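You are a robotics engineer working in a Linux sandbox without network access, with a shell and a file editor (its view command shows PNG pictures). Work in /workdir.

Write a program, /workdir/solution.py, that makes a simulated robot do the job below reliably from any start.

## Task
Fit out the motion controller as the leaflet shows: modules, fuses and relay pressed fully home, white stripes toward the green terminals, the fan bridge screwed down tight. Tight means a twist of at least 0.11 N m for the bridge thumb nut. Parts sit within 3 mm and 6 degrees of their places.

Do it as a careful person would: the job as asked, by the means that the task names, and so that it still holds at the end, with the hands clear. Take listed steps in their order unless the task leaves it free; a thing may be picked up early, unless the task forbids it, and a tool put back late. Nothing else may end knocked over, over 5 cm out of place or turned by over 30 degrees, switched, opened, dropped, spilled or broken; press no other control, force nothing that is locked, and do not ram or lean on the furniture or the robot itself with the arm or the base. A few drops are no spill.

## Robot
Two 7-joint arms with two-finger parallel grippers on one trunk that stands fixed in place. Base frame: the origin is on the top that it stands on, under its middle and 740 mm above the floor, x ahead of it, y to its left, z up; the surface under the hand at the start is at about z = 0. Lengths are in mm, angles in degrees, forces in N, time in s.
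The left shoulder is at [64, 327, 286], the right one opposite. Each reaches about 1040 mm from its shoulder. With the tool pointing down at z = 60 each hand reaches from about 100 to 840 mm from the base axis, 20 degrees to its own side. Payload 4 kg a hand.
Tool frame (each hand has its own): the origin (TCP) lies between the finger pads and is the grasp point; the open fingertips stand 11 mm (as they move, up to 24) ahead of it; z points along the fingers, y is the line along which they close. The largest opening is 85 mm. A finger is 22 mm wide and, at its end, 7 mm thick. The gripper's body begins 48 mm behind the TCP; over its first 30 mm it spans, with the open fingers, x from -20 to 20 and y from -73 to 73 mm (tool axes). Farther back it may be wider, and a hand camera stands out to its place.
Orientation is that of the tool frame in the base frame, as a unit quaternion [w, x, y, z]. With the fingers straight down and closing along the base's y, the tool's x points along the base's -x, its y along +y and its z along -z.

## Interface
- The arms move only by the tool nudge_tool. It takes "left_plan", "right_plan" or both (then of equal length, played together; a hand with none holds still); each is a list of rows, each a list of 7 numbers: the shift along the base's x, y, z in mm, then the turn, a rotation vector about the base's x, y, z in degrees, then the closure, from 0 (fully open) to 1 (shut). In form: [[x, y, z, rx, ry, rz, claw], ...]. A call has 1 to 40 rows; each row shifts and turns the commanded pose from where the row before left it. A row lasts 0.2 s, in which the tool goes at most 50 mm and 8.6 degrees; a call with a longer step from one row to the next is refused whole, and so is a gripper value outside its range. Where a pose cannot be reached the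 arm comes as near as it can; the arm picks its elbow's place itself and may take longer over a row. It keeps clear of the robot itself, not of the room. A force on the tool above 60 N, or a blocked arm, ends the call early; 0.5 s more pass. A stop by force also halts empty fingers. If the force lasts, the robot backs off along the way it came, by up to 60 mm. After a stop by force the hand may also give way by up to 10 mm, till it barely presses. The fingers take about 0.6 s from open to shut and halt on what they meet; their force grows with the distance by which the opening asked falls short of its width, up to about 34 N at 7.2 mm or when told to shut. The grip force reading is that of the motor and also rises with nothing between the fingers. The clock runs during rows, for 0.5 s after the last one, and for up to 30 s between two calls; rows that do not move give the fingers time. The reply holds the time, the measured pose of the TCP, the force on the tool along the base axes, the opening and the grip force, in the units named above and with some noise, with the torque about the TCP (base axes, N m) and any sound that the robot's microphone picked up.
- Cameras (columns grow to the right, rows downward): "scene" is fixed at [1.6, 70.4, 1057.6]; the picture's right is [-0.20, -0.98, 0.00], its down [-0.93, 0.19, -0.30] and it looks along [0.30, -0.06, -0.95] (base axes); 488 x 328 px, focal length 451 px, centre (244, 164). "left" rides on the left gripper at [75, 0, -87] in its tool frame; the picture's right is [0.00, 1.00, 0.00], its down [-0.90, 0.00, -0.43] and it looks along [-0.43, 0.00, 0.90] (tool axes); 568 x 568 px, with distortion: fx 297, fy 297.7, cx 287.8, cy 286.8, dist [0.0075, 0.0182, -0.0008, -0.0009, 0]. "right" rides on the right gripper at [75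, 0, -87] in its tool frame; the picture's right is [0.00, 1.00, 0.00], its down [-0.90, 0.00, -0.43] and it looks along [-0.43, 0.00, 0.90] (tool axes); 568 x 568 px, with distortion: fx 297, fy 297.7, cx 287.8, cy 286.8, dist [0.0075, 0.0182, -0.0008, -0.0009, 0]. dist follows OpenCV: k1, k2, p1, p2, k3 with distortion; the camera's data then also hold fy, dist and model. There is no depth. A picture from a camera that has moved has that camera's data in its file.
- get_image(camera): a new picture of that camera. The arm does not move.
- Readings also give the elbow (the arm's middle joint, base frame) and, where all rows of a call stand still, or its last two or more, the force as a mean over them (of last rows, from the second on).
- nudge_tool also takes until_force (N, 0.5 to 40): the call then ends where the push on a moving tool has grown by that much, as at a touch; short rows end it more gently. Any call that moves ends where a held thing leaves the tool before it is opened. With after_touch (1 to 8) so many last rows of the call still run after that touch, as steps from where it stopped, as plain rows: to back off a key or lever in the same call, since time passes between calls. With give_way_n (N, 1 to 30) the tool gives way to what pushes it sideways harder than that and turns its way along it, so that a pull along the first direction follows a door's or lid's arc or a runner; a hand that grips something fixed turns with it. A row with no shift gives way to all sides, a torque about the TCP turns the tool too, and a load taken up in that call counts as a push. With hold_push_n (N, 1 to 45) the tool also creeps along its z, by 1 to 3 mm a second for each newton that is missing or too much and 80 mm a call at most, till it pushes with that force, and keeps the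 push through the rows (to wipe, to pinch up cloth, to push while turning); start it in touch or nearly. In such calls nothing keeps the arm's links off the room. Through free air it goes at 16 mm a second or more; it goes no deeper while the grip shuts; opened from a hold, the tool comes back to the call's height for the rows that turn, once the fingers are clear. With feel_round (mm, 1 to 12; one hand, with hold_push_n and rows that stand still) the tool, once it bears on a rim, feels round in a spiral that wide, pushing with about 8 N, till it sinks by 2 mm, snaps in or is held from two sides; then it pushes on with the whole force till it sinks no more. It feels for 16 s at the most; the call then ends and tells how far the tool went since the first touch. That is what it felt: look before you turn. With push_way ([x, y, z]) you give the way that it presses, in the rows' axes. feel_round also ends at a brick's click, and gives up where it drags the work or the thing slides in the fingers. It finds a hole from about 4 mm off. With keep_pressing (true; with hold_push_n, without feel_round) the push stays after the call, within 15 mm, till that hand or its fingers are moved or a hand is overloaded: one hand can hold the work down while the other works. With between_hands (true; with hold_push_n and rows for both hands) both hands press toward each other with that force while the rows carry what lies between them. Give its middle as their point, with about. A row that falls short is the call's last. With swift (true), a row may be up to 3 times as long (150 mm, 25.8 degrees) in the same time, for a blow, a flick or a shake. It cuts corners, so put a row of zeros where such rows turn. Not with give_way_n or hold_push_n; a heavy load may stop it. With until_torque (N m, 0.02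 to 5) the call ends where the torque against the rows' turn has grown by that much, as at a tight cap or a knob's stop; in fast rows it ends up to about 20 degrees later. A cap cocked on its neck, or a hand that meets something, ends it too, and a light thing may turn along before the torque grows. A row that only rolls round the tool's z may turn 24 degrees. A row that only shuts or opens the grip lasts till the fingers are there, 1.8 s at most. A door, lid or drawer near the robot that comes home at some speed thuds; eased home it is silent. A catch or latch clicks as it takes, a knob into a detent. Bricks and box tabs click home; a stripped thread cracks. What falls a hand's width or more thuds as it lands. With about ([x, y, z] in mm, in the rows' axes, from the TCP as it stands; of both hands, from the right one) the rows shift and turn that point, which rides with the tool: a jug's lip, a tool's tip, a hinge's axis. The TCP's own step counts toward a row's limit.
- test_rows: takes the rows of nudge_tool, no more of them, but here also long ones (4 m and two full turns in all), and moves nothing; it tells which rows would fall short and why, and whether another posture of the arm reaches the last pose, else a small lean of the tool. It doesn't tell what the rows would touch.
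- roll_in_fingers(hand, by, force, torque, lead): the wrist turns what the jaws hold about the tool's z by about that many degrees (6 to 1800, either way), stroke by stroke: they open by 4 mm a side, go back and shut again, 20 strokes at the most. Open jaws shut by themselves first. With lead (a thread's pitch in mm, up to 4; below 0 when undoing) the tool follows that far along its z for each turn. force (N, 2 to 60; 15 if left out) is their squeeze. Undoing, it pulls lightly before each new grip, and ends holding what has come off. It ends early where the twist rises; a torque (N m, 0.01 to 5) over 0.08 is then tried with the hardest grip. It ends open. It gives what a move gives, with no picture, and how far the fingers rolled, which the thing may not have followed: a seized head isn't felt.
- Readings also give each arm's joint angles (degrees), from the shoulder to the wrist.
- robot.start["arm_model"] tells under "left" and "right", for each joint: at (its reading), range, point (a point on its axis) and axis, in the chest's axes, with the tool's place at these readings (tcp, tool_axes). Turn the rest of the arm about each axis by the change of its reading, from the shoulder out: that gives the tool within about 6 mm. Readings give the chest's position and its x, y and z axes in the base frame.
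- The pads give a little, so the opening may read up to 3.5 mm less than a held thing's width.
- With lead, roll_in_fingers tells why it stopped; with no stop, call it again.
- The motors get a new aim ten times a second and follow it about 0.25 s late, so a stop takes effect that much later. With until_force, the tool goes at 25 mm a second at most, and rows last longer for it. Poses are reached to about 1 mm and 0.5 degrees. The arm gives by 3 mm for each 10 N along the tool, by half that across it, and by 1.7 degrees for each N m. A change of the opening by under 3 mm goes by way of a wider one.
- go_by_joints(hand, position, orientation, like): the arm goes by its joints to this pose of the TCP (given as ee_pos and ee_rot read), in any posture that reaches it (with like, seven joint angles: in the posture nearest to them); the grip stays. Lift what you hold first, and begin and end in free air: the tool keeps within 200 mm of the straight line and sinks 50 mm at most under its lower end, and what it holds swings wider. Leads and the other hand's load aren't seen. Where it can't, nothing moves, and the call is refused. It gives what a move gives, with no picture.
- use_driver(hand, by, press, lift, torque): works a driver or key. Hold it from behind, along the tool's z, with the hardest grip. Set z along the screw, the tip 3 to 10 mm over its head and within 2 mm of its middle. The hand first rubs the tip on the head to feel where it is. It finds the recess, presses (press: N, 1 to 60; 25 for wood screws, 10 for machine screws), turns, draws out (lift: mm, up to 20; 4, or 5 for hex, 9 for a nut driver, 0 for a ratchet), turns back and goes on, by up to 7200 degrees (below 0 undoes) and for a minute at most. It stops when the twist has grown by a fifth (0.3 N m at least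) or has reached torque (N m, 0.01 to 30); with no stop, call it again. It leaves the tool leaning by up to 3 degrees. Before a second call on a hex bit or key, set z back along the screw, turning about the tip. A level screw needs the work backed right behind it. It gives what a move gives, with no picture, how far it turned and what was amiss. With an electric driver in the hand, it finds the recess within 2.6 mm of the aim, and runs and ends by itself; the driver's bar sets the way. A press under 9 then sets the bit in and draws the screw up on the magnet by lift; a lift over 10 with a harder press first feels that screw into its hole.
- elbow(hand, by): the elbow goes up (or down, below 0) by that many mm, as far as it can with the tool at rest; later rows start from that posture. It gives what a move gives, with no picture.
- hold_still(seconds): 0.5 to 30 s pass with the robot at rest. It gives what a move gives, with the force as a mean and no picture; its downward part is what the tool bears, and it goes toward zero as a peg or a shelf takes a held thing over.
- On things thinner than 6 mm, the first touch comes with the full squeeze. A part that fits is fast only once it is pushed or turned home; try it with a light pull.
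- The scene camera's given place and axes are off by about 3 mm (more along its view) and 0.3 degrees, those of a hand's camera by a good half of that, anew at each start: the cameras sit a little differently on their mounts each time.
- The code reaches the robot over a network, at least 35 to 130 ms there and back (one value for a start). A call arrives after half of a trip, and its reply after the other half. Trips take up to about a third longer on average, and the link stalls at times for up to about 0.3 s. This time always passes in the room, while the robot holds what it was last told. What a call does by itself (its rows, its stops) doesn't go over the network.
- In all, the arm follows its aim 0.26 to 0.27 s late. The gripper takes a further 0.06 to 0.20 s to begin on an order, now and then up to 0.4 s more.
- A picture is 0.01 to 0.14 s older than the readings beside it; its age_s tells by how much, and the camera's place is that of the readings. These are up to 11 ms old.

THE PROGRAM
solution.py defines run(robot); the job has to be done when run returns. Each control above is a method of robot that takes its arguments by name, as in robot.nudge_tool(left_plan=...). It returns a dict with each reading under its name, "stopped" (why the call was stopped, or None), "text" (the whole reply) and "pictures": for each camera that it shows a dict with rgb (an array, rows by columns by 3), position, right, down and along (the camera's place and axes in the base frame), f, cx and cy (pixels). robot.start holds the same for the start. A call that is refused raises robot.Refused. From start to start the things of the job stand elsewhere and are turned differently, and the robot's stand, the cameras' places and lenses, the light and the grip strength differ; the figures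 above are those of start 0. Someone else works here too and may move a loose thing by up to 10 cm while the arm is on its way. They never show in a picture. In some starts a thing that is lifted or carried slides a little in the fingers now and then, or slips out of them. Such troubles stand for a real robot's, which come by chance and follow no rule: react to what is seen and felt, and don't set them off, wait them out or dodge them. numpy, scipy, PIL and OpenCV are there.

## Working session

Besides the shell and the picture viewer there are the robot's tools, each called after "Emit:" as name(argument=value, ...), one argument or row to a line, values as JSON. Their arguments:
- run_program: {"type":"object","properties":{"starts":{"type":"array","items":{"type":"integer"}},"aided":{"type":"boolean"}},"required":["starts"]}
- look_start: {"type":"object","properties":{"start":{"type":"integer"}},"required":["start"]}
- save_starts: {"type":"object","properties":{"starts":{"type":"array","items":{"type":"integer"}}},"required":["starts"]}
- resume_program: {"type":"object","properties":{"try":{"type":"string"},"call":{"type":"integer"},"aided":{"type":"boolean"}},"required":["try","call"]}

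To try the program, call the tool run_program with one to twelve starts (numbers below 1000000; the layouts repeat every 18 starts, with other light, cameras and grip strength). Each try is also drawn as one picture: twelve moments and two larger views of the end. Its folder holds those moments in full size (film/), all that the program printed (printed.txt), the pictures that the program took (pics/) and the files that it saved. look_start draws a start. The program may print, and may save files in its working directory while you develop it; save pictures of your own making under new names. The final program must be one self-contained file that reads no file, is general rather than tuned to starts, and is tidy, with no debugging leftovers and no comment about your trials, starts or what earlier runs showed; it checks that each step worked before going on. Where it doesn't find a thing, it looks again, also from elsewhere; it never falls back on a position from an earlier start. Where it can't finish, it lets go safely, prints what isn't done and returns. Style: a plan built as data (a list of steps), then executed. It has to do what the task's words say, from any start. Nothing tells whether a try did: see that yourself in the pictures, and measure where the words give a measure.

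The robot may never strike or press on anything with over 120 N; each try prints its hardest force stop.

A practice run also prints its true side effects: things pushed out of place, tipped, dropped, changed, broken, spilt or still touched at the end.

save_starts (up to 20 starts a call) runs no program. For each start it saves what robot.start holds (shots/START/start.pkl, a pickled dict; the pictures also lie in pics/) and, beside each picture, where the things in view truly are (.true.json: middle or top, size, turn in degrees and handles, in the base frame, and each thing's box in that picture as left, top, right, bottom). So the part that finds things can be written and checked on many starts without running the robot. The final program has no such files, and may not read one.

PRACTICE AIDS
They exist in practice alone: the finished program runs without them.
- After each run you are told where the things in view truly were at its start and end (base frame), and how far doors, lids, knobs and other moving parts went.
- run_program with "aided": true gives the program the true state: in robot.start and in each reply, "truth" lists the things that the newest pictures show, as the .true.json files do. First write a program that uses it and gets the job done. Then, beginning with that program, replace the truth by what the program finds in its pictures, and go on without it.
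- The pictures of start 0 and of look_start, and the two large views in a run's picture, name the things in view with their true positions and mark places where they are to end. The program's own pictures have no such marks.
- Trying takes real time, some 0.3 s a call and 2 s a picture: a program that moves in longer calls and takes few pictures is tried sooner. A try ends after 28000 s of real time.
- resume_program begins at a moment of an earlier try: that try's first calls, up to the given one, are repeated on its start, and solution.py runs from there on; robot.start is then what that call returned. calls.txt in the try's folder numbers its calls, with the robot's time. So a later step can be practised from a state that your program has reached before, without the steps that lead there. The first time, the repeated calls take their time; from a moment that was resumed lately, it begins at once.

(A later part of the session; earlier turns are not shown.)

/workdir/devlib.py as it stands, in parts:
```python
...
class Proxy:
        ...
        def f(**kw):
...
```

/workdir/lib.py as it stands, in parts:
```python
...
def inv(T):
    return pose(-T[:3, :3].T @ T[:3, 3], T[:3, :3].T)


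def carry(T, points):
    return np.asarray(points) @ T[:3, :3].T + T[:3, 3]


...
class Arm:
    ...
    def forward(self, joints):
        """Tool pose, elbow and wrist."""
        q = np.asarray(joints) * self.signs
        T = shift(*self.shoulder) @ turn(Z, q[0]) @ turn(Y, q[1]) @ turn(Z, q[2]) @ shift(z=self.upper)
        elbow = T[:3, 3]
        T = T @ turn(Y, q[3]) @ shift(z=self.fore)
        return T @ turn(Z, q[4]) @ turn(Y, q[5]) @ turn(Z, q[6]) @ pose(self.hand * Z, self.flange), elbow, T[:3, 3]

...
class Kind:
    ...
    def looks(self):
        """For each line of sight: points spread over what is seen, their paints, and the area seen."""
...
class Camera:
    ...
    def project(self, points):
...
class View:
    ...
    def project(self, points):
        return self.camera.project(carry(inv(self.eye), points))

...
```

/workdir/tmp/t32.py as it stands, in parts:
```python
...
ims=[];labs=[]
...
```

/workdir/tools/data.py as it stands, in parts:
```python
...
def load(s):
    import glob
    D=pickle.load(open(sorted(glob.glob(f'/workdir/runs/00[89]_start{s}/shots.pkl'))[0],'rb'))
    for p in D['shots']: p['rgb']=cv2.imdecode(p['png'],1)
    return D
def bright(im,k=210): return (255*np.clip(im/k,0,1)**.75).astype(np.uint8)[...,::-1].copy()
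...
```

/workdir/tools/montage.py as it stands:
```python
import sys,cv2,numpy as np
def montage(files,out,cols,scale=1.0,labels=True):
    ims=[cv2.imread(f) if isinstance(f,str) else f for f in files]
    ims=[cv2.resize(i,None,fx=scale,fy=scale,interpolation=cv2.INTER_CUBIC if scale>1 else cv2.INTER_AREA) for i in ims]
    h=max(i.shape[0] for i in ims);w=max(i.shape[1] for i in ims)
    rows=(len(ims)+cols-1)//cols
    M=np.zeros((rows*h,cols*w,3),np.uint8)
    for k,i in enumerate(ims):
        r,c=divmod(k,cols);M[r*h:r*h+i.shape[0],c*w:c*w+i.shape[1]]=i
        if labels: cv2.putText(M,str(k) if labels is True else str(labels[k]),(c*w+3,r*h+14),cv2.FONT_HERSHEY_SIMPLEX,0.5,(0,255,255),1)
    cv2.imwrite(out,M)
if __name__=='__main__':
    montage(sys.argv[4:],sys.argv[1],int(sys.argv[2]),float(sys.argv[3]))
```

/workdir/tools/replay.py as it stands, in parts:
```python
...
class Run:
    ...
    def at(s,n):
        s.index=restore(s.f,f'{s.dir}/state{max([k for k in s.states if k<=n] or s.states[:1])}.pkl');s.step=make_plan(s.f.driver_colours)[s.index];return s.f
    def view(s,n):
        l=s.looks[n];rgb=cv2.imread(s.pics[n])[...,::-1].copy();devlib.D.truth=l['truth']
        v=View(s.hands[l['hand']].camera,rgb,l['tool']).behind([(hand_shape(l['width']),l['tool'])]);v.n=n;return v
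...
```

```bash
cd /workdir && grep -h ' short ' runs/01[67]_*/log.txt | grep -oE '\(row [0-9]+: [^;]*' | sed 's/row [0-9]*: //' | sort | uniq -c; grep -c -E 'REFUSED' runs/017_*/log.txt | tr '\n' ' '; echo; grep -H -B4 'was blocked' runs/017_start{19,35,34}/log.txt | grep -v 'FAIL in' | cut -c10-260 | head -60
```

```text
      6 (joint 4 at its end (1 is at the shoulder)
      1 (joint 4, 7 at its end (1 is at the shoulder)
      2 (joint 5, 7 at its end (1 is at the shoulder)
      5 (joint 6, 7 at its end (1 is at the shoulder)
      6 (joint 7 at its end (1 is at the shoulder)
     11 (the arm would meet the other arm
     18 (the arm would meet the robot's body
runs/017_start19/log.txt:11 runs/017_start20/log.txt:1 runs/017_start21/log.txt:106 runs/017_start22/log.txt:0 runs/017_start23/log.txt:0 runs/017_start25/log.txt:0 runs/017_start27/log.txt:0 runs/017_start29/log.txt:0 runs/017_start30/log.txt:0 runs/017_start33/log.txt:0 runs/017_start34/log.txt:123 runs/017_start35/log.txt:0 
start19/log.txt- 345    636    . nudge r {'until_force': 5} [369.8 -68.8  57.5] F [-0.1 -0.5 -0.1] w 19.5  
start19/log.txt- 346    636 in hand [ 0.   0.2 -0.  -0.4  0.   1. ] [390.5 -76.3  40.9] T1 yaw69 | err [ 0.5 -0.3 -0.1] true T2 yaw69.0
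start19/log.txt- 346    636 seen controller [-0.6 -0.4 -0.   0.  -0.   0.1] q1.3 a0.00
start19/log.txt- 347    638    . nudge r  [367.8 -68.4  50. ] F [-1.   0.3  0.2] w 19.5  
start19/log.txt: 348    640    . nudge r {'until_force': 12} [367.9 -68.   40.5] F [ 0.2 -0.3  1.1] w 19.5 ['the right forearm leant on something, up to 15 N', 'heard: snap', 'stops so far: 1', 'stopped in row 7 (right hand): the arm was blocked; the 
start19/log.txt- 348    640 lowered [-0.1  0.9  0.6]
start19/log.txt- 349    642    . nudge r {'hold_push_n': 14} [367.9 -68.   40.4] F [-5.7  1.1 12. ] w 19.5 ['the right forearm leant on something, up to 28 N', 'stops so far: 1'] 
start19/log.txt- 349    642 release [-1.1  1.5  0. ]
start19/log.txt- 350    643    . nudge r  [367.8 -68.   40.4] F [0.3 0.2 0.1] w 27.0 ['the right forearm leant on something, up to 30 N', 'stops so far: 1'] 
start19/log.txt: 351    644    . nudge r  [367.8 -68.   40.4] F [0.  0.3 0.5] w 27.0 ['stops so far: 2', 'stopped in row 1 (right hand): the arm was blocked (forearm on the rob'] 
start19/log.txt- 351    644 ===== blue fuse (15 A socket) 204 MB real 1688 cpu 159
start19/log.txt- 352    646    . nudge r  [368.1 -68.1  40.2] F [-0.9  0.9  0.5] w 85.1 ['the right forearm leant on something, up to 7 N', 'stops so far: 2'] 
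start19/log.txt: 353    647    . nudge r  [368.2 -68.1  40.2] F [-0.3 -0.5 -0.6] w 85.1 ['stops so far: 3', 'stopped in row 1 (right hand): the arm was blocked (arm near the robot'] 
start19/log.txt- 353    647 ===== blue fuse (15 A socket) 204 MB real 1697 cpu 160
start19/log.txt: 355    649    . nudge r  [368.1 -68.1  40.2] F [-0.4  0.   0.2] w 85.1 ['stops so far: 4', 'stopped in row 1 (right hand): the arm was blocked (arm near the robot'] 
start19/log.txt- 355    649 ===== blue fuse (15 A socket) 204 MB real 1702 cpu 161
start19/log.txt: 357    651    . nudge r  [368.2 -68.1  40.1] F [-0.4 -0.1 -0.6] w 85.1 ['stops so far: 5', 'stopped in row 1 (right hand): the arm was blocked (arm near the robot'] 
start19/log.txt: 359    652    . nudge r  [368.1 -68.1  40.2] F [ 0.8  0.5 -0.4] w 85.1 ['stops so far: 6', 'stopped in row 1 (right hand): the arm was blocked (arm near the robot'] 
start19/log.txt- 361    660    . nudge l  [407.8 404.3 239. ] F [-0.4 -0.5 -0.3] w 85.2 ['stops so far: 6'] 
start19/log.txt- 362    661    . go_by l  [407.  405.2 240.1] F [-0.5  0.4  0.2] w 85.2 ['stops so far: 6'] 1s
start19/log.txt- 362    661 glide True True [0.4 0.3] [ 11.8  11.3  29.1 108.3  -6.3  62.2 140.9]
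start19/log.txt: 365    662    . nudge r  [368.1 -68.1  40.2] F [0.  0.3 0.2] w 85.1 ['stops so far: 7', 'stopped in row 1 (right hand): the arm was blocked (arm near the robot'] 
start19/log.txt- 367    664    . nudge l  [374.9 251.  240.1] F [-0.9 -0.5  1.5] w 85.2 ['stops so far: 7'] 
start19/log.txt- 368    665    . go_by l  [375.  250.  240.2] F [-0.5 -0.1  0. ] w 85.2 ['stops so far: 7'] 1s
start19/log.txt- 368    665 glide True False [0.7 0.3] [ 31.6   6.8  20.1 112.9  -3.   60.8  90.4]
start19/log.txt: 371    667    . nudge r  [368.1 -68.1  40.2] F [-0.3 -0.2  0.4] w 85.1 ['stops so far: 8', 'stopped in row 1 (right hand): the arm was blocked (arm near the robot'] 
start19/log.txt- 373    670    . nudge l  [377.8 -23.1 241.8] F [-0.2 -0.2 -0.2] w 85.2 ['stops so far: 8'] 
start19/log.txt- 374    671    . go_by l  [379.1 -24.1 240.5] F [-0.2  0.3 -0.8] w 85.2 ['stops so far: 8'] 1s
start19/log.txt- 374    671 glide True False [1.  0.4] [50.9 25.8  5.  85.6 -2.6 68.7 74.7]
start19/log.txt: 377    672    . nudge r  [368.1 -68.1  40.1] F [-0.7  0.5 -0.6] w 85.1 ['stops so far: 9', 'stopped in row 1 (right hand): the arm was blocked (arm near the robot'] 

start35/log.txt- 484    839    . nudge r {'until_force': 5} [307.2  30.7  64.1] F [0.7 0.  0.1] w 19.1  
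start35/log.txt- 485    839 in hand [ 0.   0.2  0.1 -0.1  0.  -0.2] [326.3  31.3  42.1] T0 yaw-89 | err [0.3 0.3 0.1] true T0 yaw-89.0
start35/log.txt- 485    839 seen controller [-0.1 -0.   0.  -0.  -0.  -0.1] q1.7 a0.00
start35/log.txt- 486    841    . nudge r  [306.6  30.6  55.8] F [-0.2  0.4 -0.2] w 19.1  
start35/log.txt: 487    843    . nudge r {'until_force': 12} [306.9  31.1  45.9] F [ 0.8 -0.5  0.8] w 19.1 ['the right forearm leant on something, up to 8 N', 'heard: snap', 'stops so far: 1', 'stopped in row 7 (right hand): the arm was blocked (forea
start35/log.txt- 487    843 lowered [-0.6 -0.4 -0. ]
start35/log.txt- 488    844    . nudge r {'hold_push_n': 14} [307.   31.2  45.8] F [-3.1 -3.9 12.3] w 19.1 ['the right forearm leant on something, up to 27 N', 'stops so far: 1'] 
start35/log.txt- 488    844 release [-0.5  0.3 -0.1]
start35/log.txt- 489    846    . nudge r  [307.   31.2  45.8] F [ 1.   0.1 -1.4] w 27.5 ['the right forearm leant on something, up to 27 N', 'stops so far: 1'] 
start35/log.txt: 490    847    . nudge r  [307.4  30.3  46.5] F [ 0.2 -0.3  0.1] w 27.5 ['the right forearm leant on something, up to 5 N', 'stops so far: 2', 'stopped in row 2 (right hand): the arm was blocked (arm near the robot'] 

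start34/log.txt-1454   2702 detour [ 96.9  59.3 -45.1  65.7  62.   67.8 -88.1] 1s
start34/log.txt-1455   2702 short m and 25.0 degrees; no clear posture reaches the last pose from here; it does with the tool turned by [-26.0, -15.0, 0.0] degrees about the base axes)
start34/log.txt-1455   2702 glide False True [221.6  60. ] [-51.4 -31.7  75.8 138.3  37.7  56.6  71.9]
start34/log.txt-1455   2702 REFUSED go_by_joints it found no way there; nothing moved [-113.2 -186.8  167.9] [-116.8   -7.6   96.2  135.5   10.9   44.2   85.2] from [-51.4 -31.7  75.8 138.3  37.7  56.6  71.9]
start34/log.txt:1457   2714    . nudge r  [-171.7 -345.3  181.9] F [-5.1 -3.7 -3.2] w 84.3 ['stops so far: 1', 'stopped in row 32 (right hand): the arm was blocked (hand on the other'] 
```

```bash
cd /workdir && cat > tmp/t49.py <<'E'
import sys,re,time;sys.path.insert(0,'/workdir/tools')
from replay import *
r=Run('017_start25');f=r.at(0);ims=[]
c=np.array([30,0,120.])
best=[]
for k,l in r.looks.items():
    cam=r.hands[l['hand']].camera;p=carry(inv(l['tool']@cam.mount),c)
    if p[2]>100: best.append((np.linalg.norm(p[:2]/p[2]-(0,-.3)),k))
ks=[k for _,k in sorted(best)[:12:2]]
for k in ks:
    v=r.view(k);im=bright(v.rgb*v.camera.gain*255,230)
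    for z in (0,100,200,300):
        P=[(x,y,z) for x,y in((60,45),(60,-45),(-50,-45),(-50,45))]
        if carry(inv(v.eye),P)[:,2].min()>10: cv2.polylines(im,[np.int32(v.project(np.array(P,float)))],True,(0,255,0),1)
    ims.append(im)
montage(ims,'tmp/m.png',3,.8)
E
OMP_NUM_THREADS=1 python tmp/t49.py
```

```text
(no output)
```

View /workdir/tmp/m.png

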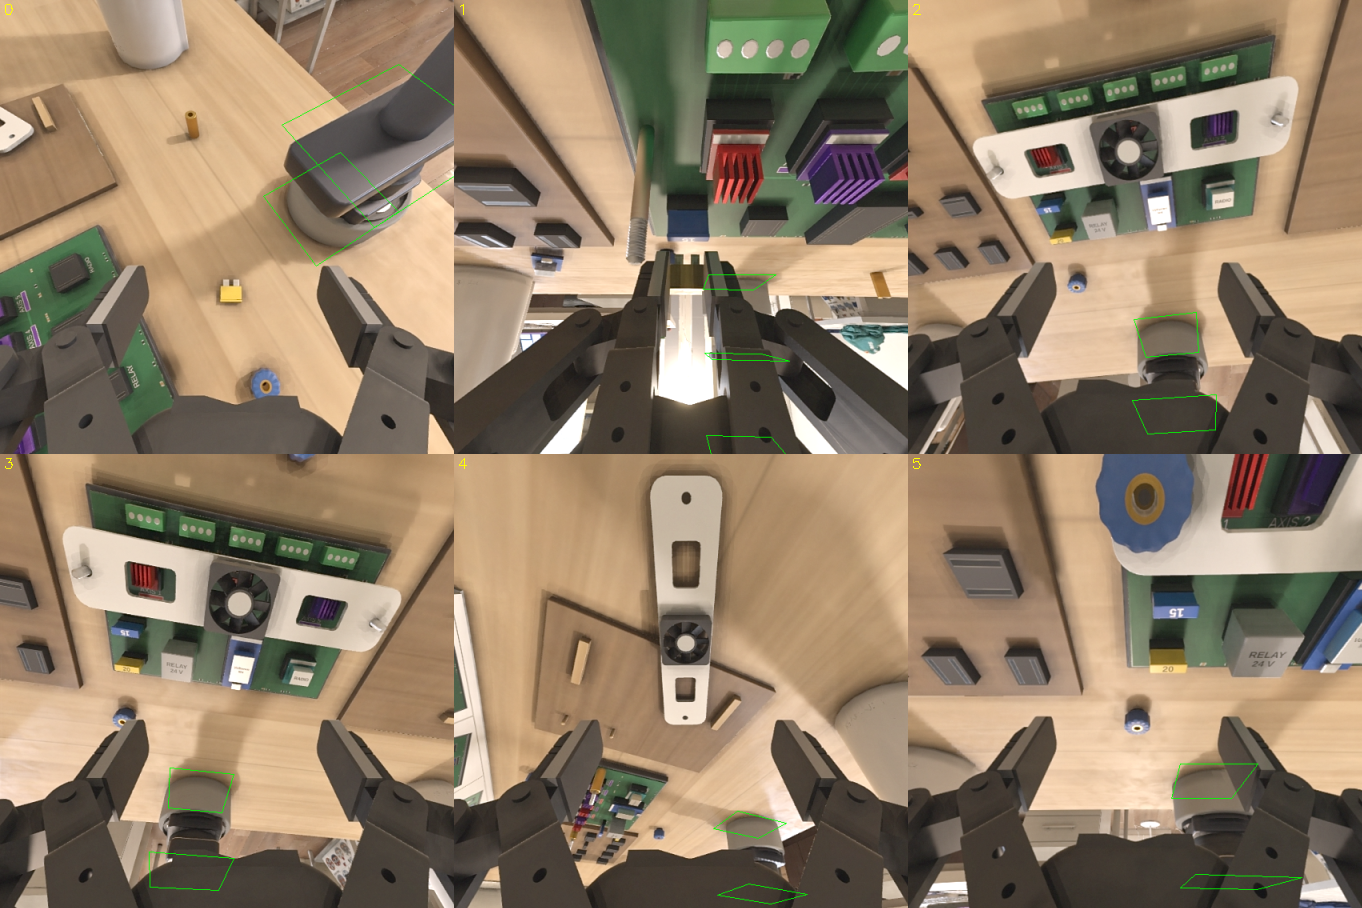

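```bash
cd /workdir && grep -c 'leant' runs/01[4-7]_*/log.txt | grep -v ':0'; cat > tmp/t50.py <<'E'
import sys,re,time;sys.path.insert(0,'/workdir/tools')
from replay import *
for s in range(18):
    S=pickle.load(open(f'shots/{s}/start.pkl','rb'));print(s,np.array(S['pictures']['scene']['position']),np.array(S['chest position']),np.array(S['left_ee_pos']),np.array(S['right_ee_pos']))
for name,n in(('017_start19',351),('017_start35',490),('017_start21',304)):
    r=Run(name);f=r.at(n)
    for h in f.hands:
        T,e,w=h.arm.forward(h.joints);print(name,h.name,h.joints,'tcp',T[:3,3],'x',T[:3,0].round(2).tolist(),'elbow',e,'wrist',w)
print(h.arm.upper,h.arm.fore,h.arm.hand)
E
OMP_NUM_THREADS=1 python tmp/t50.py
```

```text
runs/017_start19/log.txt:5
runs/017_start30/log.txt:4
runs/017_start35/log.txt:6
0 [   1.6   70.4 1057.6] [  0.    0.1 285.9] [435.2 325.9 318.5] [452.9 -80.8 271.9]
1 [  60.9   36.2 1019.4] [ -0.    0.1 286. ] [537.9  77.7 342.1] [ 427.5 -335.8  285.5]
2 [-250.2  274.7  810.4] [  0.    0.  285.8] [374.6 -36.6 260.7] [ 451.2 -608.9  297.7]
3 [  73.1 -225.3 1079.7] [ -0.1   0.1 285.8] [542.5 -29.9 290.9] [ 415.2 -351.   321.1]
4 [ -64.8   14.1 1358.6] [ -0.2  -0.1 285.9] [453.6 -76.7 349.4] [ 425.  -577.7  321.3]
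5 [  48.3  122.7 1033.3] [ -0.    0.  285.9] [437.9 322.2 307.5] [454.8 -67.9 274.7]
6 [ -81.  -226.4 1032.3] [  0.1  -0.  285.7] [452.5 -80.8 328.1] [ 414.1 -628.1  263.9]
7 [ -79.9  -33.7 1028.6] [  0.2   0.1 285.8] [444.5 118.2 299. ] [ 431.7 -157.9  298. ]
8 [  67.1   58.1 1006. ] [ -0.    0.1 285.8] [543.1  17.4 337.5] [ 392.  -445.7  291.2]
9 [ -69.7  126.5 1364.7] [ -0.1  -0.3 285.8] [543.4   4.9 308. ] [ 472.6 -506.5  276.3]
10 [  79.1   91.  1068.6] [  0.   -0.1 285.6] [437.7 141.4 283.5] [ 494.3 -225.8  258. ]
11 [  56.4  -39.6 1076.3] [  0.3  -0.1 285.7] [422.8 180.7 303.7] [ 425.5 -174.4  290.2]
12 [-76.7 278.1 895.8] [ -0.   -0.1 286. ] [457.3  47.1 269.6] [ 493.5 -448.8  299.1]
13 [  31.2 -912.7  346.5] [ -0.2   0.  285.9] [503.  571.6 284.6] [376.4   2.5 286.1]
14 [  -6.6   92.2 1016.7] [  0.1   0.  285.9] [367.2  81.5 324.1] [ 568.2 -400.   242.2]
15 [  27.6  -25.6 1015.5] [  0.1   0.1 285.8] [375.7 -15.3 263.8] [ 367.1 -529.7  325.7]
16 [ -20.1  -47.5 1023.7] [ -0.1   0.  285.9] [471.1 271.  249.4] [ 443.9 -120.   279.4]
17 [ -15.8 -273.5 1005.5] [ -0.3   0.2 285.9] [537.   82.8 318.6] [ 465.5 -280.5  346.7]
017_start19 left [ 21.7   5.8  73.3 101.9  -5.9  76.4 -67.3] tcp [285.03 557.7  321.46] x [-0.5, 0.86, -0.0] elbow [ 99.41 314.28 704.37] wrist [283.94 557.89 630.96]
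017_start19 right [ -79.4  -55.8 -130.4  123.6    7.5   11.4   84.2] tcp [389.11 -69.68  48.86] x [-0.71, 0.27, -0.65] elbow [ -4.12  12.11 522.24] wrist [200.82   1.12 284.07]
017_start35 left [-46.7   4.   -2.9 100.    0.2  76.2  43.9] tcp [299.59 561.84 320.02] x [1.0, -0.0, -0.0] elbow [ 80.03 351.66 705.53] wrist [300.32 562.6  629.52]
017_start35 right [108.2  48.   47.6 123.2 156.6 -10.9 -52.1] tcp [306.32  24.34  53.47] x [-0.86, 0.0, -0.51] elbow [-37.77 -32.63 567.37] wrist [149.67  19.27 320.34]
017_start21 left [ -94.   -65.2 -114.8   79.8  -68.6  103.6  -16.4] tcp [ 208.95 -135.49  106.38] x [0.85, 0.0, -0.53] elbow [ 86.74 -51.13 462.49] wrist [ 374.26 -136.26  368.03]
017_start21 right [-66.1   4.9 -23.7  99.6   1.8  76.  132. ] tcp [ 301.79 -565.74  319.3 ] x [0.0, 1.0, 0.0] elbow [  74.66 -362.96  705.27] wrist [ 301.31 -566.92  628.8 ]
420.8088356239756 314.3450130110847 309.50020697478794
```

```bash
cd /workdir && python3 - <<'E'
import cv2,numpy as np
ims=[cv2.resize(cv2.imread(f'/workdir/shots/{s}/pics/000_scene.png'),(680,457)) for s in (13,2,12,9)]
cv2.imwrite('/workdir/tmp/m.png',np.vstack([np.hstack(ims[:2]),np.hstack(ims[2:])]))
E
grep -B3 -A3 leant runs/017_start30/log.txt | cut -c1-220; awk '$1>=335 && $1<=346' runs/017_start19/log.txt | cut -c1-200
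```

```text
 346    611    . nudge r  [306.  -21.8  54.9] F [1.3 0.2 0.1] w 19.2  
 347    612    . nudge r {'until_force': 12} [305.4 -22.4  49.9] F [ 1.1 -1.1 -3.5] w 19.2 ['stopped in row 4 (right hand): the force on the tool changed by as muc'] 
 347    612 lowered [ 0.8 -0.2  4. ]
 348    622    . nudge r {'hold_push_n': 18, 'feel_round': 3} [303.5 -22.9  44.9] F [-0.8 -0.6  0.7] w 19.2 ['right hand out of reach, approached as far as the arm can: row 7 (row ', 'the right tool went since the first 
 349    624    . nudge r {'hold_push_n': 14} [303.4 -22.8  44.7] F [-2.5 -5.6 12.4] w 19.2 ['the right forearm leant on something, up to 34 N', 'hardest press of base, trunk or arm so far: 34 N'] 
 349    624 release [-0.4  1.4  0.9]
 350    625    . nudge r  [303.6 -22.9  44.9] F [0.6 0.1 0.9] w 27.1 ['the right forearm leant on something, up to 34 N', 'hardest press of base, trunk or arm so far: 34 N'] 
 351    627    . nudge r  [304.3 -23.9 102.6] F [-0.2 -0.1 -0.7] w 27.1 ['the right forearm leant on something, up to 9 N', 'hardest press of base, trunk or arm so far: 34 N'] 
 352    628    . nudge r  [304.2 -24.  102.4] F [ 0.  -0.7 -0.8] w 85.3 ['hardest press of base, trunk or arm so far: 34 N'] 
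 353    628 seen controller [ 1.1 -0.3 -0.   0.  -0.  -0.1] q1.6 a0.00
 353    628 seen blue fuse [ 0.  -0.4  0.3  2.1 -0.4  0.3] q1.9 a0.00
 335    620    . nudge r {'until_force': 4} [333.2 277.   25.5] F [ 0.9 -1.4 -0.2] w 27.5  
 336    621    . nudge r  [333.2 277.   25.4] F [-0.2  0.5  0.2] w 19.5  
 337    623    . nudge r {'until_force': 5} [333.4 276.8  34.5] F [-0.2 -0.8 -0.7] w 19.5  
 338    624    . nudge r  [333.3 277.5  65.6] F [-0.6 -0.2 -0.3] w 19.5  
 339    624 short uld fall short: row 5 (row 5: the arm would meet the robot's body; short by 17.0 mm and 5.0 degrees; another posture of the arm reaches the last pose)
 339    624 glide False False [347.6  93.7] [-119.2  -61.6 -148.5   79.3  -86.3   71.3  128.3]
 340    624 short ld fall short: row 13 (row 13: the arm would meet the robot's body; short by 4.0 mm and 4.0 degrees; another posture of the arm reaches the last pose)
 340    624 glide False True [347.6  93.7] [-119.2  -61.6 -148.5   79.3  -86.3   71.3  128.3]
 341    625    . nudge r  [333.4 277.   70.7] F [-0.3  0.4 -0.3] w 19.5  
 341    625 REFUSED go_by_joints it found no way there; nothing moved [270.1 -58.3 295.7] [-30.3  -4.7 -79.  110.4  -4.5  60.7  73.3] from [-119.6  -60.9 -149.3   79.4  -85.3   70.9  127.9]
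 342    630    . go_by r  [214.8 -81.6 246.7] F [ 1.4 -0.4 -0.7] w 19.5  5s
 342    630 detour [-34.1 -16.1 -83.6 118.4  -9.3  57.5  80.9] 0s
 344    634    . nudge r  [369.  -69.   79.3] F [-0.1 -0.4 -0.3] w 19.5  
 344    634 glide True False [1.6 0.3] [ -78.2  -49.4 -127.6  123.7    9.3   15.8   86.9]
 345    636    . nudge r {'until_force': 5} [369.8 -68.8  57.5] F [-0.1 -0.5 -0.1] w 19.5  
 346    636 in hand [ 0.   0.2 -0.  -0.4  0.   1. ] [390.5 -76.3  40.9] T1 yaw69 | err [ 0.5 -0.3 -0.1] true T2 yaw69.0
 346    636 seen controller [-0.6 -0.4 -0.   0.  -0.   0.1] q1.3 a0.00
```

View /workdir/tmp/m.png

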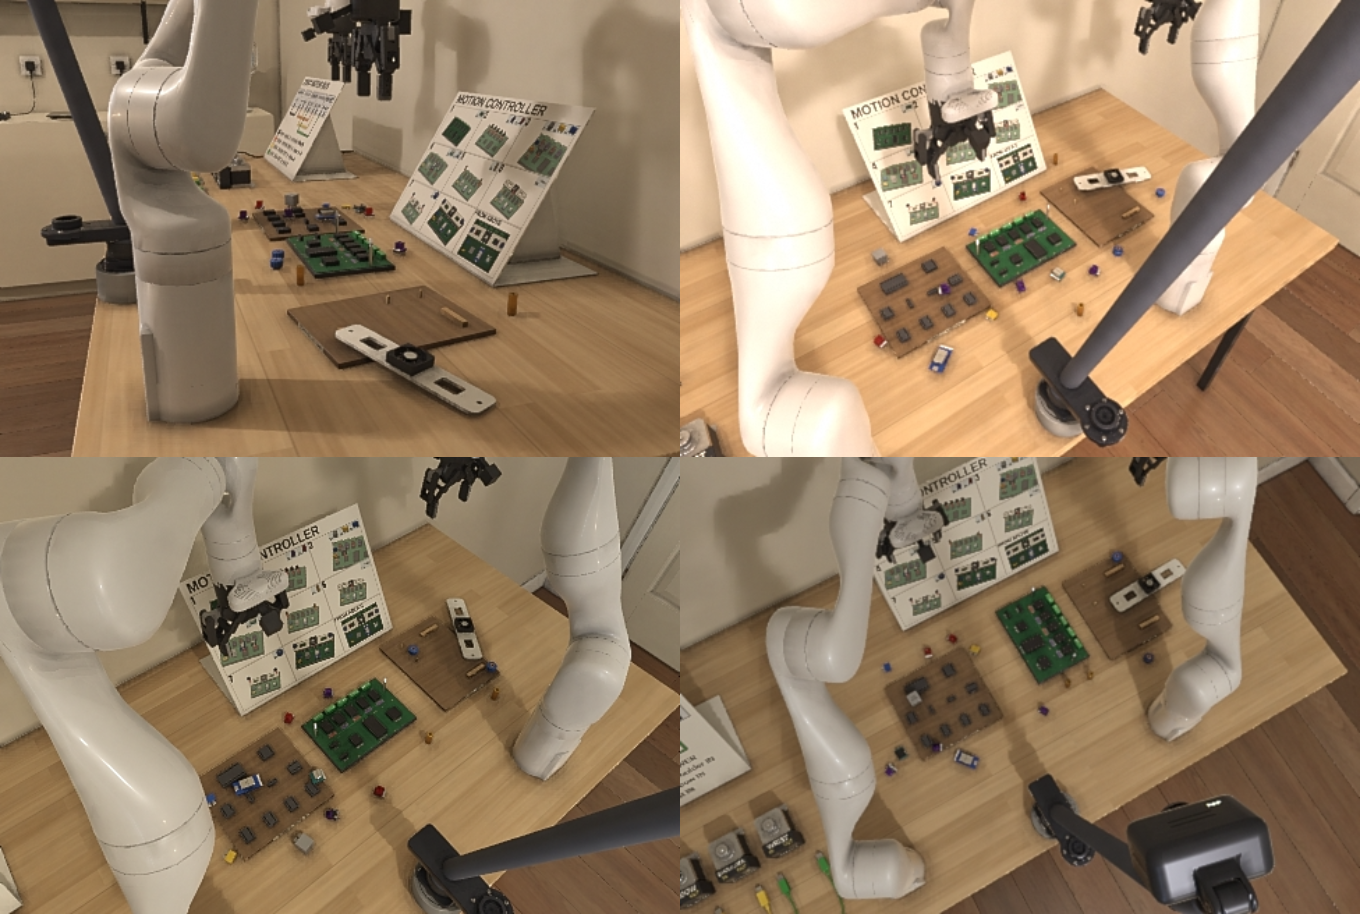

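```bash
cd /workdir; wc -l src/*.py; cat src/a_geometry.py src/b_arms.py
```

```text
   106 src/a_geometry.py
   164 src/b_arms.py
   240 src/c_shapes.py
   247 src/d_vision.py
   343 src/e_finding.py
   116 src/f_world.py
   207 src/g_routes.py
   170 src/h_hands.py
   153 src/i_looking.py
   215 src/j_handling.py
    93 src/k_plan.py
  2054 total
"""Fits out the motion controller: drivers, relay, fuses, modules, spacers, fan bridge and thumb nuts.

Lengths are in mm, angles in degrees, forces in N. Poses are 4 x 4 matrices.
"""
import contextlib
import copy
import itertools
from collections.abc import Callable
from dataclasses import dataclass, field, replace
from functools import cache, cached_property

import cv2
import numpy as np
from scipy.spatial import ConvexHull
from scipy.spatial.transform import Rotation

cv2.setNumThreads(1)
HANDS = ("left", "right")
X, Y, Z = np.eye(3)


class Failed(Exception):
    """A step did not work out; the message tells what was seen or felt."""


class Lost(Failed):
    """A thing is not where it was last seen."""


# ---------------------------------------------------------------- geometry

def unit(v):
    return v / np.linalg.norm(v, axis=-1, keepdims=True)


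def pose(place=(0, 0, 0), axes=np.eye(3)):
    T = np.eye(4)
    T[:3, :3], T[:3, 3] = axes, place
    return T


def shift(x=0.0, y=0.0, z=0.0):
    return pose((x, y, z))


def turn(axis, degrees=1.0):
    return pose(axes=cv2.Rodrigues(np.radians(degrees) * np.asarray(axis, float))[0])


def inv(T):
    return pose(-T[:3, :3].T @ T[:3, 3], T[:3, :3].T)


def carry(T, points):
    return np.asarray(points) @ T[:3, :3].T + T[:3, 3]


def turned_about(T, point, rotvec):
    return shift(*point) @ turn(rotvec) @ shift(*-np.asarray(point)) @ T


def rotvec(axes):
    return Rotation.from_matrix(axes).as_rotvec(degrees=True)


def angle(a, b):
    return np.degrees(np.arccos(np.clip(np.dot(unit(a), unit(b)), -1, 1)))


def gap(A, B):
    """Distance and angle between two poses."""
    cosine = (np.trace(A[:3, :3].T @ B[:3, :3]) - 1) / 2
    return np.linalg.norm(A[:3, 3] - B[:3, 3]), np.degrees(np.arccos(np.clip(cosine, -1, 1)))


def swing(a, b):
    """The shortest turn from direction a to direction b, as a rotation vector."""
    axis = np.cross(a, b)
    return axis / (np.linalg.norm(axis) + 1e-12) * angle(a, b)


def arc(start, end, long_way):
    """Poses 12 mm or 2.7 degrees apart on the straight line from start to end, spinning about the vertical the short or long way."""
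    change = end[:3, :3] @ start[:3, :3].T
    spin = np.degrees(np.arctan2(change[1, 0] - change[0, 1], change[0, 0] + change[1, 1]))
    lean = rotvec(turn(Z, -spin)[:3, :3] @ change)
    spin -= 360 * long_way * np.sign(spin)
    way = end[:3, 3] - start[:3, 3]
    count = int(max(np.linalg.norm(way) / 12, np.hypot(spin, np.linalg.norm(lean)) / 2.7)) + 2
    return [pose(start[:3, 3] + share * way, (turn(Z, share * spin) @ turn(lean, share) @ start)[:3, :3])
            for share in np.linspace(0, 1, count)]


def every(count, path):
    """The end of a path and every so many poses on the way there."""
    return [*path[count:-1:count], path[-1]]


def box_points(low, high, step):
    """Points on the faces of a box."""
    ticks = [np.linspace(a, b, max(2, int(np.ceil((b - a) / step)) + 1)) for a, b in zip(low, high)]
    grid = np.stack(np.meshgrid(*ticks, indexing="ij"), -1).reshape(-1, 3)
    return grid[((grid == low) | (grid == high)).any(1)]


DOWN = turn(Y, 180)


# ---------------------------------------------------------------- arms and what they must keep clear of

FULL_OPENING = 85.0
NO_LOAD = np.zeros((1, 3))


def tip_reach(opening):
    """How far the fingertips stand ahead of the TCP."""
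    return float(np.interp(opening, (0, 10, 20, 30, 40, 60, 85), (24.2, 24.3, 24.0, 23.4, 22.4, 18.8, 11.0)))


def finger_boxes(opening):
    """Pads, finger backs and knuckles in the tool frame, as (low corner, high corner)."""
    tip, half = tip_reach(opening), opening / 2
    boxes = []
    for width, thick, back, front in ((11, 7.5, 18, 0), (11, 14, 38, 18), (18, 32, 62, 38)):
        boxes.append(((-width, half, tip - back), (width, half + thick, tip - front)))
        boxes.append(((-width, -half - thick, tip - back), (width, -half, tip - front)))
    return boxes


BODY_BOXES = (((-20, -73, -78), (20, 73, -40)), ((-42, -60, -140), (42, 60, -78)), ((40, -25, -125), (100, 25, -78)))
BODY_POINTS = np.vstack([box_points(*box, 12) for box in BODY_BOXES] + [box_points((-48, -48, -360), (48, 48, -140), 24)])


@cache
def finger_points(opening):
    return np.vstack([box_points(*box, 4 if k < 4 else 6) for k, box in enumerate(finger_boxes(opening))])


class Relief:
    """Height of whatever stands on the table, on a grid of 1 mm."""

    CORNER, SIZE = np.array([-150, -850]), (1000, 1700)

    def __init__(self, heights=None):
        self.heights = np.zeros(self.SIZE, np.float32) if heights is None else heights

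    def add(self, shape, T, below=np.inf):
        """Raises the outline of each of the shape's solids, or of those that end below a height, to its top."""
        for _, outline, *levels in (solid for solid in shape.solids if solid[3] < below):
            points = carry(T, [(*corner, level) for corner in outline for level in levels])
            hull = cv2.convexHull(np.round(points[:, 1::-1] - self.CORNER[::-1]).astype(np.int32))
            col, row, cols, rows = np.maximum(cv2.boundingRect(hull), 0)
            patch = self.heights[row:row + rows, col:col + cols]
            if patch.size:
                mask = cv2.fillConvexPoly(np.zeros(patch.shape, np.uint8), np.int32(hull - (col, row)), 1)
                np.maximum(patch, mask * np.float32(points[:, 2].max()), out=patch)

    def grown(self, margin):
        return Relief(cv2.dilate(self.heights, np.ones((2 * margin + 1,) * 2, np.uint8)))

    def under(self, points):
        cells = np.clip(np.rint(points[..., :2] - self.CORNER).astype(int), 0, np.subtract(self.SIZE, 1))
        return self.heights[cells[..., 0], cells[..., 1]]

    def clearance(self, points):
        return np.min(points[..., 2] - self.under(points), -1)


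class Room:
    """What a hand keeps clear of: closely with its fingers, more widely with its body."""

    def __init__(self, relief, margin=2):
        self.tight, self.wide = relief.grown(margin), relief.grown(4 * margin)

    def cost(self, T, opening):
        """Grows as the hand comes near to things; infinite where it does not fit."""
        body = self.wide.clearance(carry(T, BODY_POINTS))
        fits = body > 4 and self.tight.clearance(carry(T, finger_points(round(opening)))) > 0
        return 120 / body if fits else np.inf

    def headroom(self, T, load=NO_LOAD, floor=0):
        """The least height of the open hand and its load over what is under them, or over the floor."""
        points = carry(T, np.vstack([BODY_POINTS, finger_points(0)[::3], finger_points(85)[::3], load]))
        return min(self.wide.clearance(points), points[:, 2].min() - floor)

    def lifts(self, path, load):
        """How far each pose of a path must be raised to pass over what is known, and over any part that may lie there."""
        lacks = np.array([15 - self.headroom(T, load, 35) for T in path])
        apart = np.abs(np.arange(len(path))[:, None] - np.arange(len(path)))
        return np.maximum((lacks - 7 * np.maximum(apart - 2, 0)).max(1), 0)


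class Arm:
    """Kinematics of one arm, taken as a ball shoulder, an elbow and a ball wrist."""

    SWIVELS = np.arange(-60, 61, 10)

    def __init__(self, model, chest):
        self.limits = np.array(model["range"])
        points, axes = np.array(model["point"]) + chest, unit(np.array(model["axis"]))
        T, upright_points, upright_axes = np.eye(4), [], []
        for point, axis, reading in zip(points, axes, model["at"]):
            upright_points.append(carry(T, point))
            upright_axes.append(T[:3, :3] @ axis)
            T = T @ turned_about(np.eye(4), point, -reading * axis)
        tool = T @ pose(np.array(model["tcp"]) + chest, np.array(model["tool_axes"]).T)
        self.signs = np.sign(np.sum(upright_axes, 1))
        self.shoulder = np.append(upright_points[0][:2], upright_points[1][2])
        self.upper, self.fore, self.hand = np.diff([upright_points[k][2] for k in (1, 3, 5)] + [tool[2, 3]])
        self.flange = np.round(tool[:3, :3])

    def forward(self, joints):
        """Tool pose, elbow and wrist."""
        q = np.asarray(joints) * self.signs
        T = shift(*self.shoulder) @ turn(Z, q[0]) @ turn(Y, q[1]) @ turn(Z, q[2]) @ shift(z=self.upper)
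        elbow = T[:3, 3]
        T = T @ turn(Y, q[3]) @ shift(z=self.fore)
        return T @ turn(Z, q[4]) @ turn(Y, q[5]) @ turn(Z, q[6]) @ pose(self.hand * Z, self.flange), elbow, T[:3, 3]

    def postures(self, T):
        """Joint angles for each swivel of the elbow and each flip of shoulder and wrist, with their strain."""
        line = T[:3, 3] - self.hand * T[:3, 2] - self.shoulder
        length = np.linalg.norm(line)
        cosine = (length ** 2 - self.upper ** 2 - self.fore ** 2) / (2 * self.upper * self.fore)
        if not -0.81 < cosine < 0.97:
            return np.zeros((4 * len(self.SWIVELS), 7)), np.full(4 * len(self.SWIVELS), np.inf)
        bend, along = np.degrees(np.arccos(cosine)), line / length
        up = unit(Z - along * along[2])
        foot = (self.upper ** 2 - self.fore ** 2 + length ** 2) / (2 * length)
        swivel = np.radians(self.SWIVELS)[:, None]
        elbow = foot * along + np.sqrt(self.upper ** 2 - foot ** 2) * (np.cos(swivel) * up + np.sin(swivel) * np.cross(along, up))
        upper = elbow / self.upper
        hinge = unit(np.cross(upper, line))
        shoulder = np.stack([np.cross(hinge, upper), hinge, upper], 2)
        wrist = (shoulder @ turn(Y, bend)[:3, :3]).transpose(0, 2, 1) @ T[:3, :3] @ self.flange.T
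        joints = np.vstack([np.c_[a, np.full(len(a), bend), b] for a in self.ball(shoulder) for b in self.ball(wrist)])
        joints = (joints * self.signs + 180) % 360 - 180
        room = np.minimum(joints - self.limits[:, 0], self.limits[:, 1] - joints)
        room[:, 3] *= 4
        room[:, 4] = np.minimum(room[:, 4], 145 - np.abs(joints[:, 4]))
        links = self.shoulder + np.linspace(elbow, np.broadcast_to(line, elbow.shape), 5)
        apart = np.minimum(np.linalg.norm(links[..., :2], axis=2).min(0) - 110,
                           np.linalg.norm(links[-1, :, :2] - self.shoulder[:2] * (1, -1), axis=1) - 150)
        room = np.minimum(room.min(1), np.tile(apart / 3, 4))
        strain = 2 * np.maximum(25 - room, 0) + 0.25 * np.tile(np.abs(self.SWIVELS), 4)
        strain += np.maximum(20 - np.abs(joints[:, 5]), 0) + 2 * max(42 - bend, 0)
        return joints, np.where(room > 6, strain, np.inf)

    @staticmethod
    def ball(M):
        a = np.degrees(np.c_[np.arctan2(M[:, 1, 2], M[:, 0, 2]), np.arccos(np.clip(M[:, 2, 2], -1, 1)),
                             np.arctan2(M[:, 2, 1], -M[:, 2, 0])])
        return a, a * (1, -1, 1) + (180, 0, 180)

    def follow(self, joints, poses):
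        """The postures that these come to as the tool goes straight through the poses, and the most strain on the way."""
        strain = np.zeros(len(joints))
        for T in poses:
            choices, more = self.postures(T)
            steps = np.linalg.norm((joints[:, None] - choices) * (0.6, 1, 0.6, 1, 0.8, 1, 0.8), axis=2) + 1e3 * np.isinf(more)
            strain = np.where(steps.min(1) < 70, np.maximum(strain, more[steps.argmin(1)]), np.inf)
            joints = choices[steps.argmin(1)]
            if np.isinf(strain).all():
                break
        return joints, strain

    def course(self, poses):
        """Postures at the first pose, with their strain when the tool goes on straight through the others."""
        first, strain = self.postures(poses[0])
        return first, np.maximum(strain, self.follow(first, poses[1:])[1])
```

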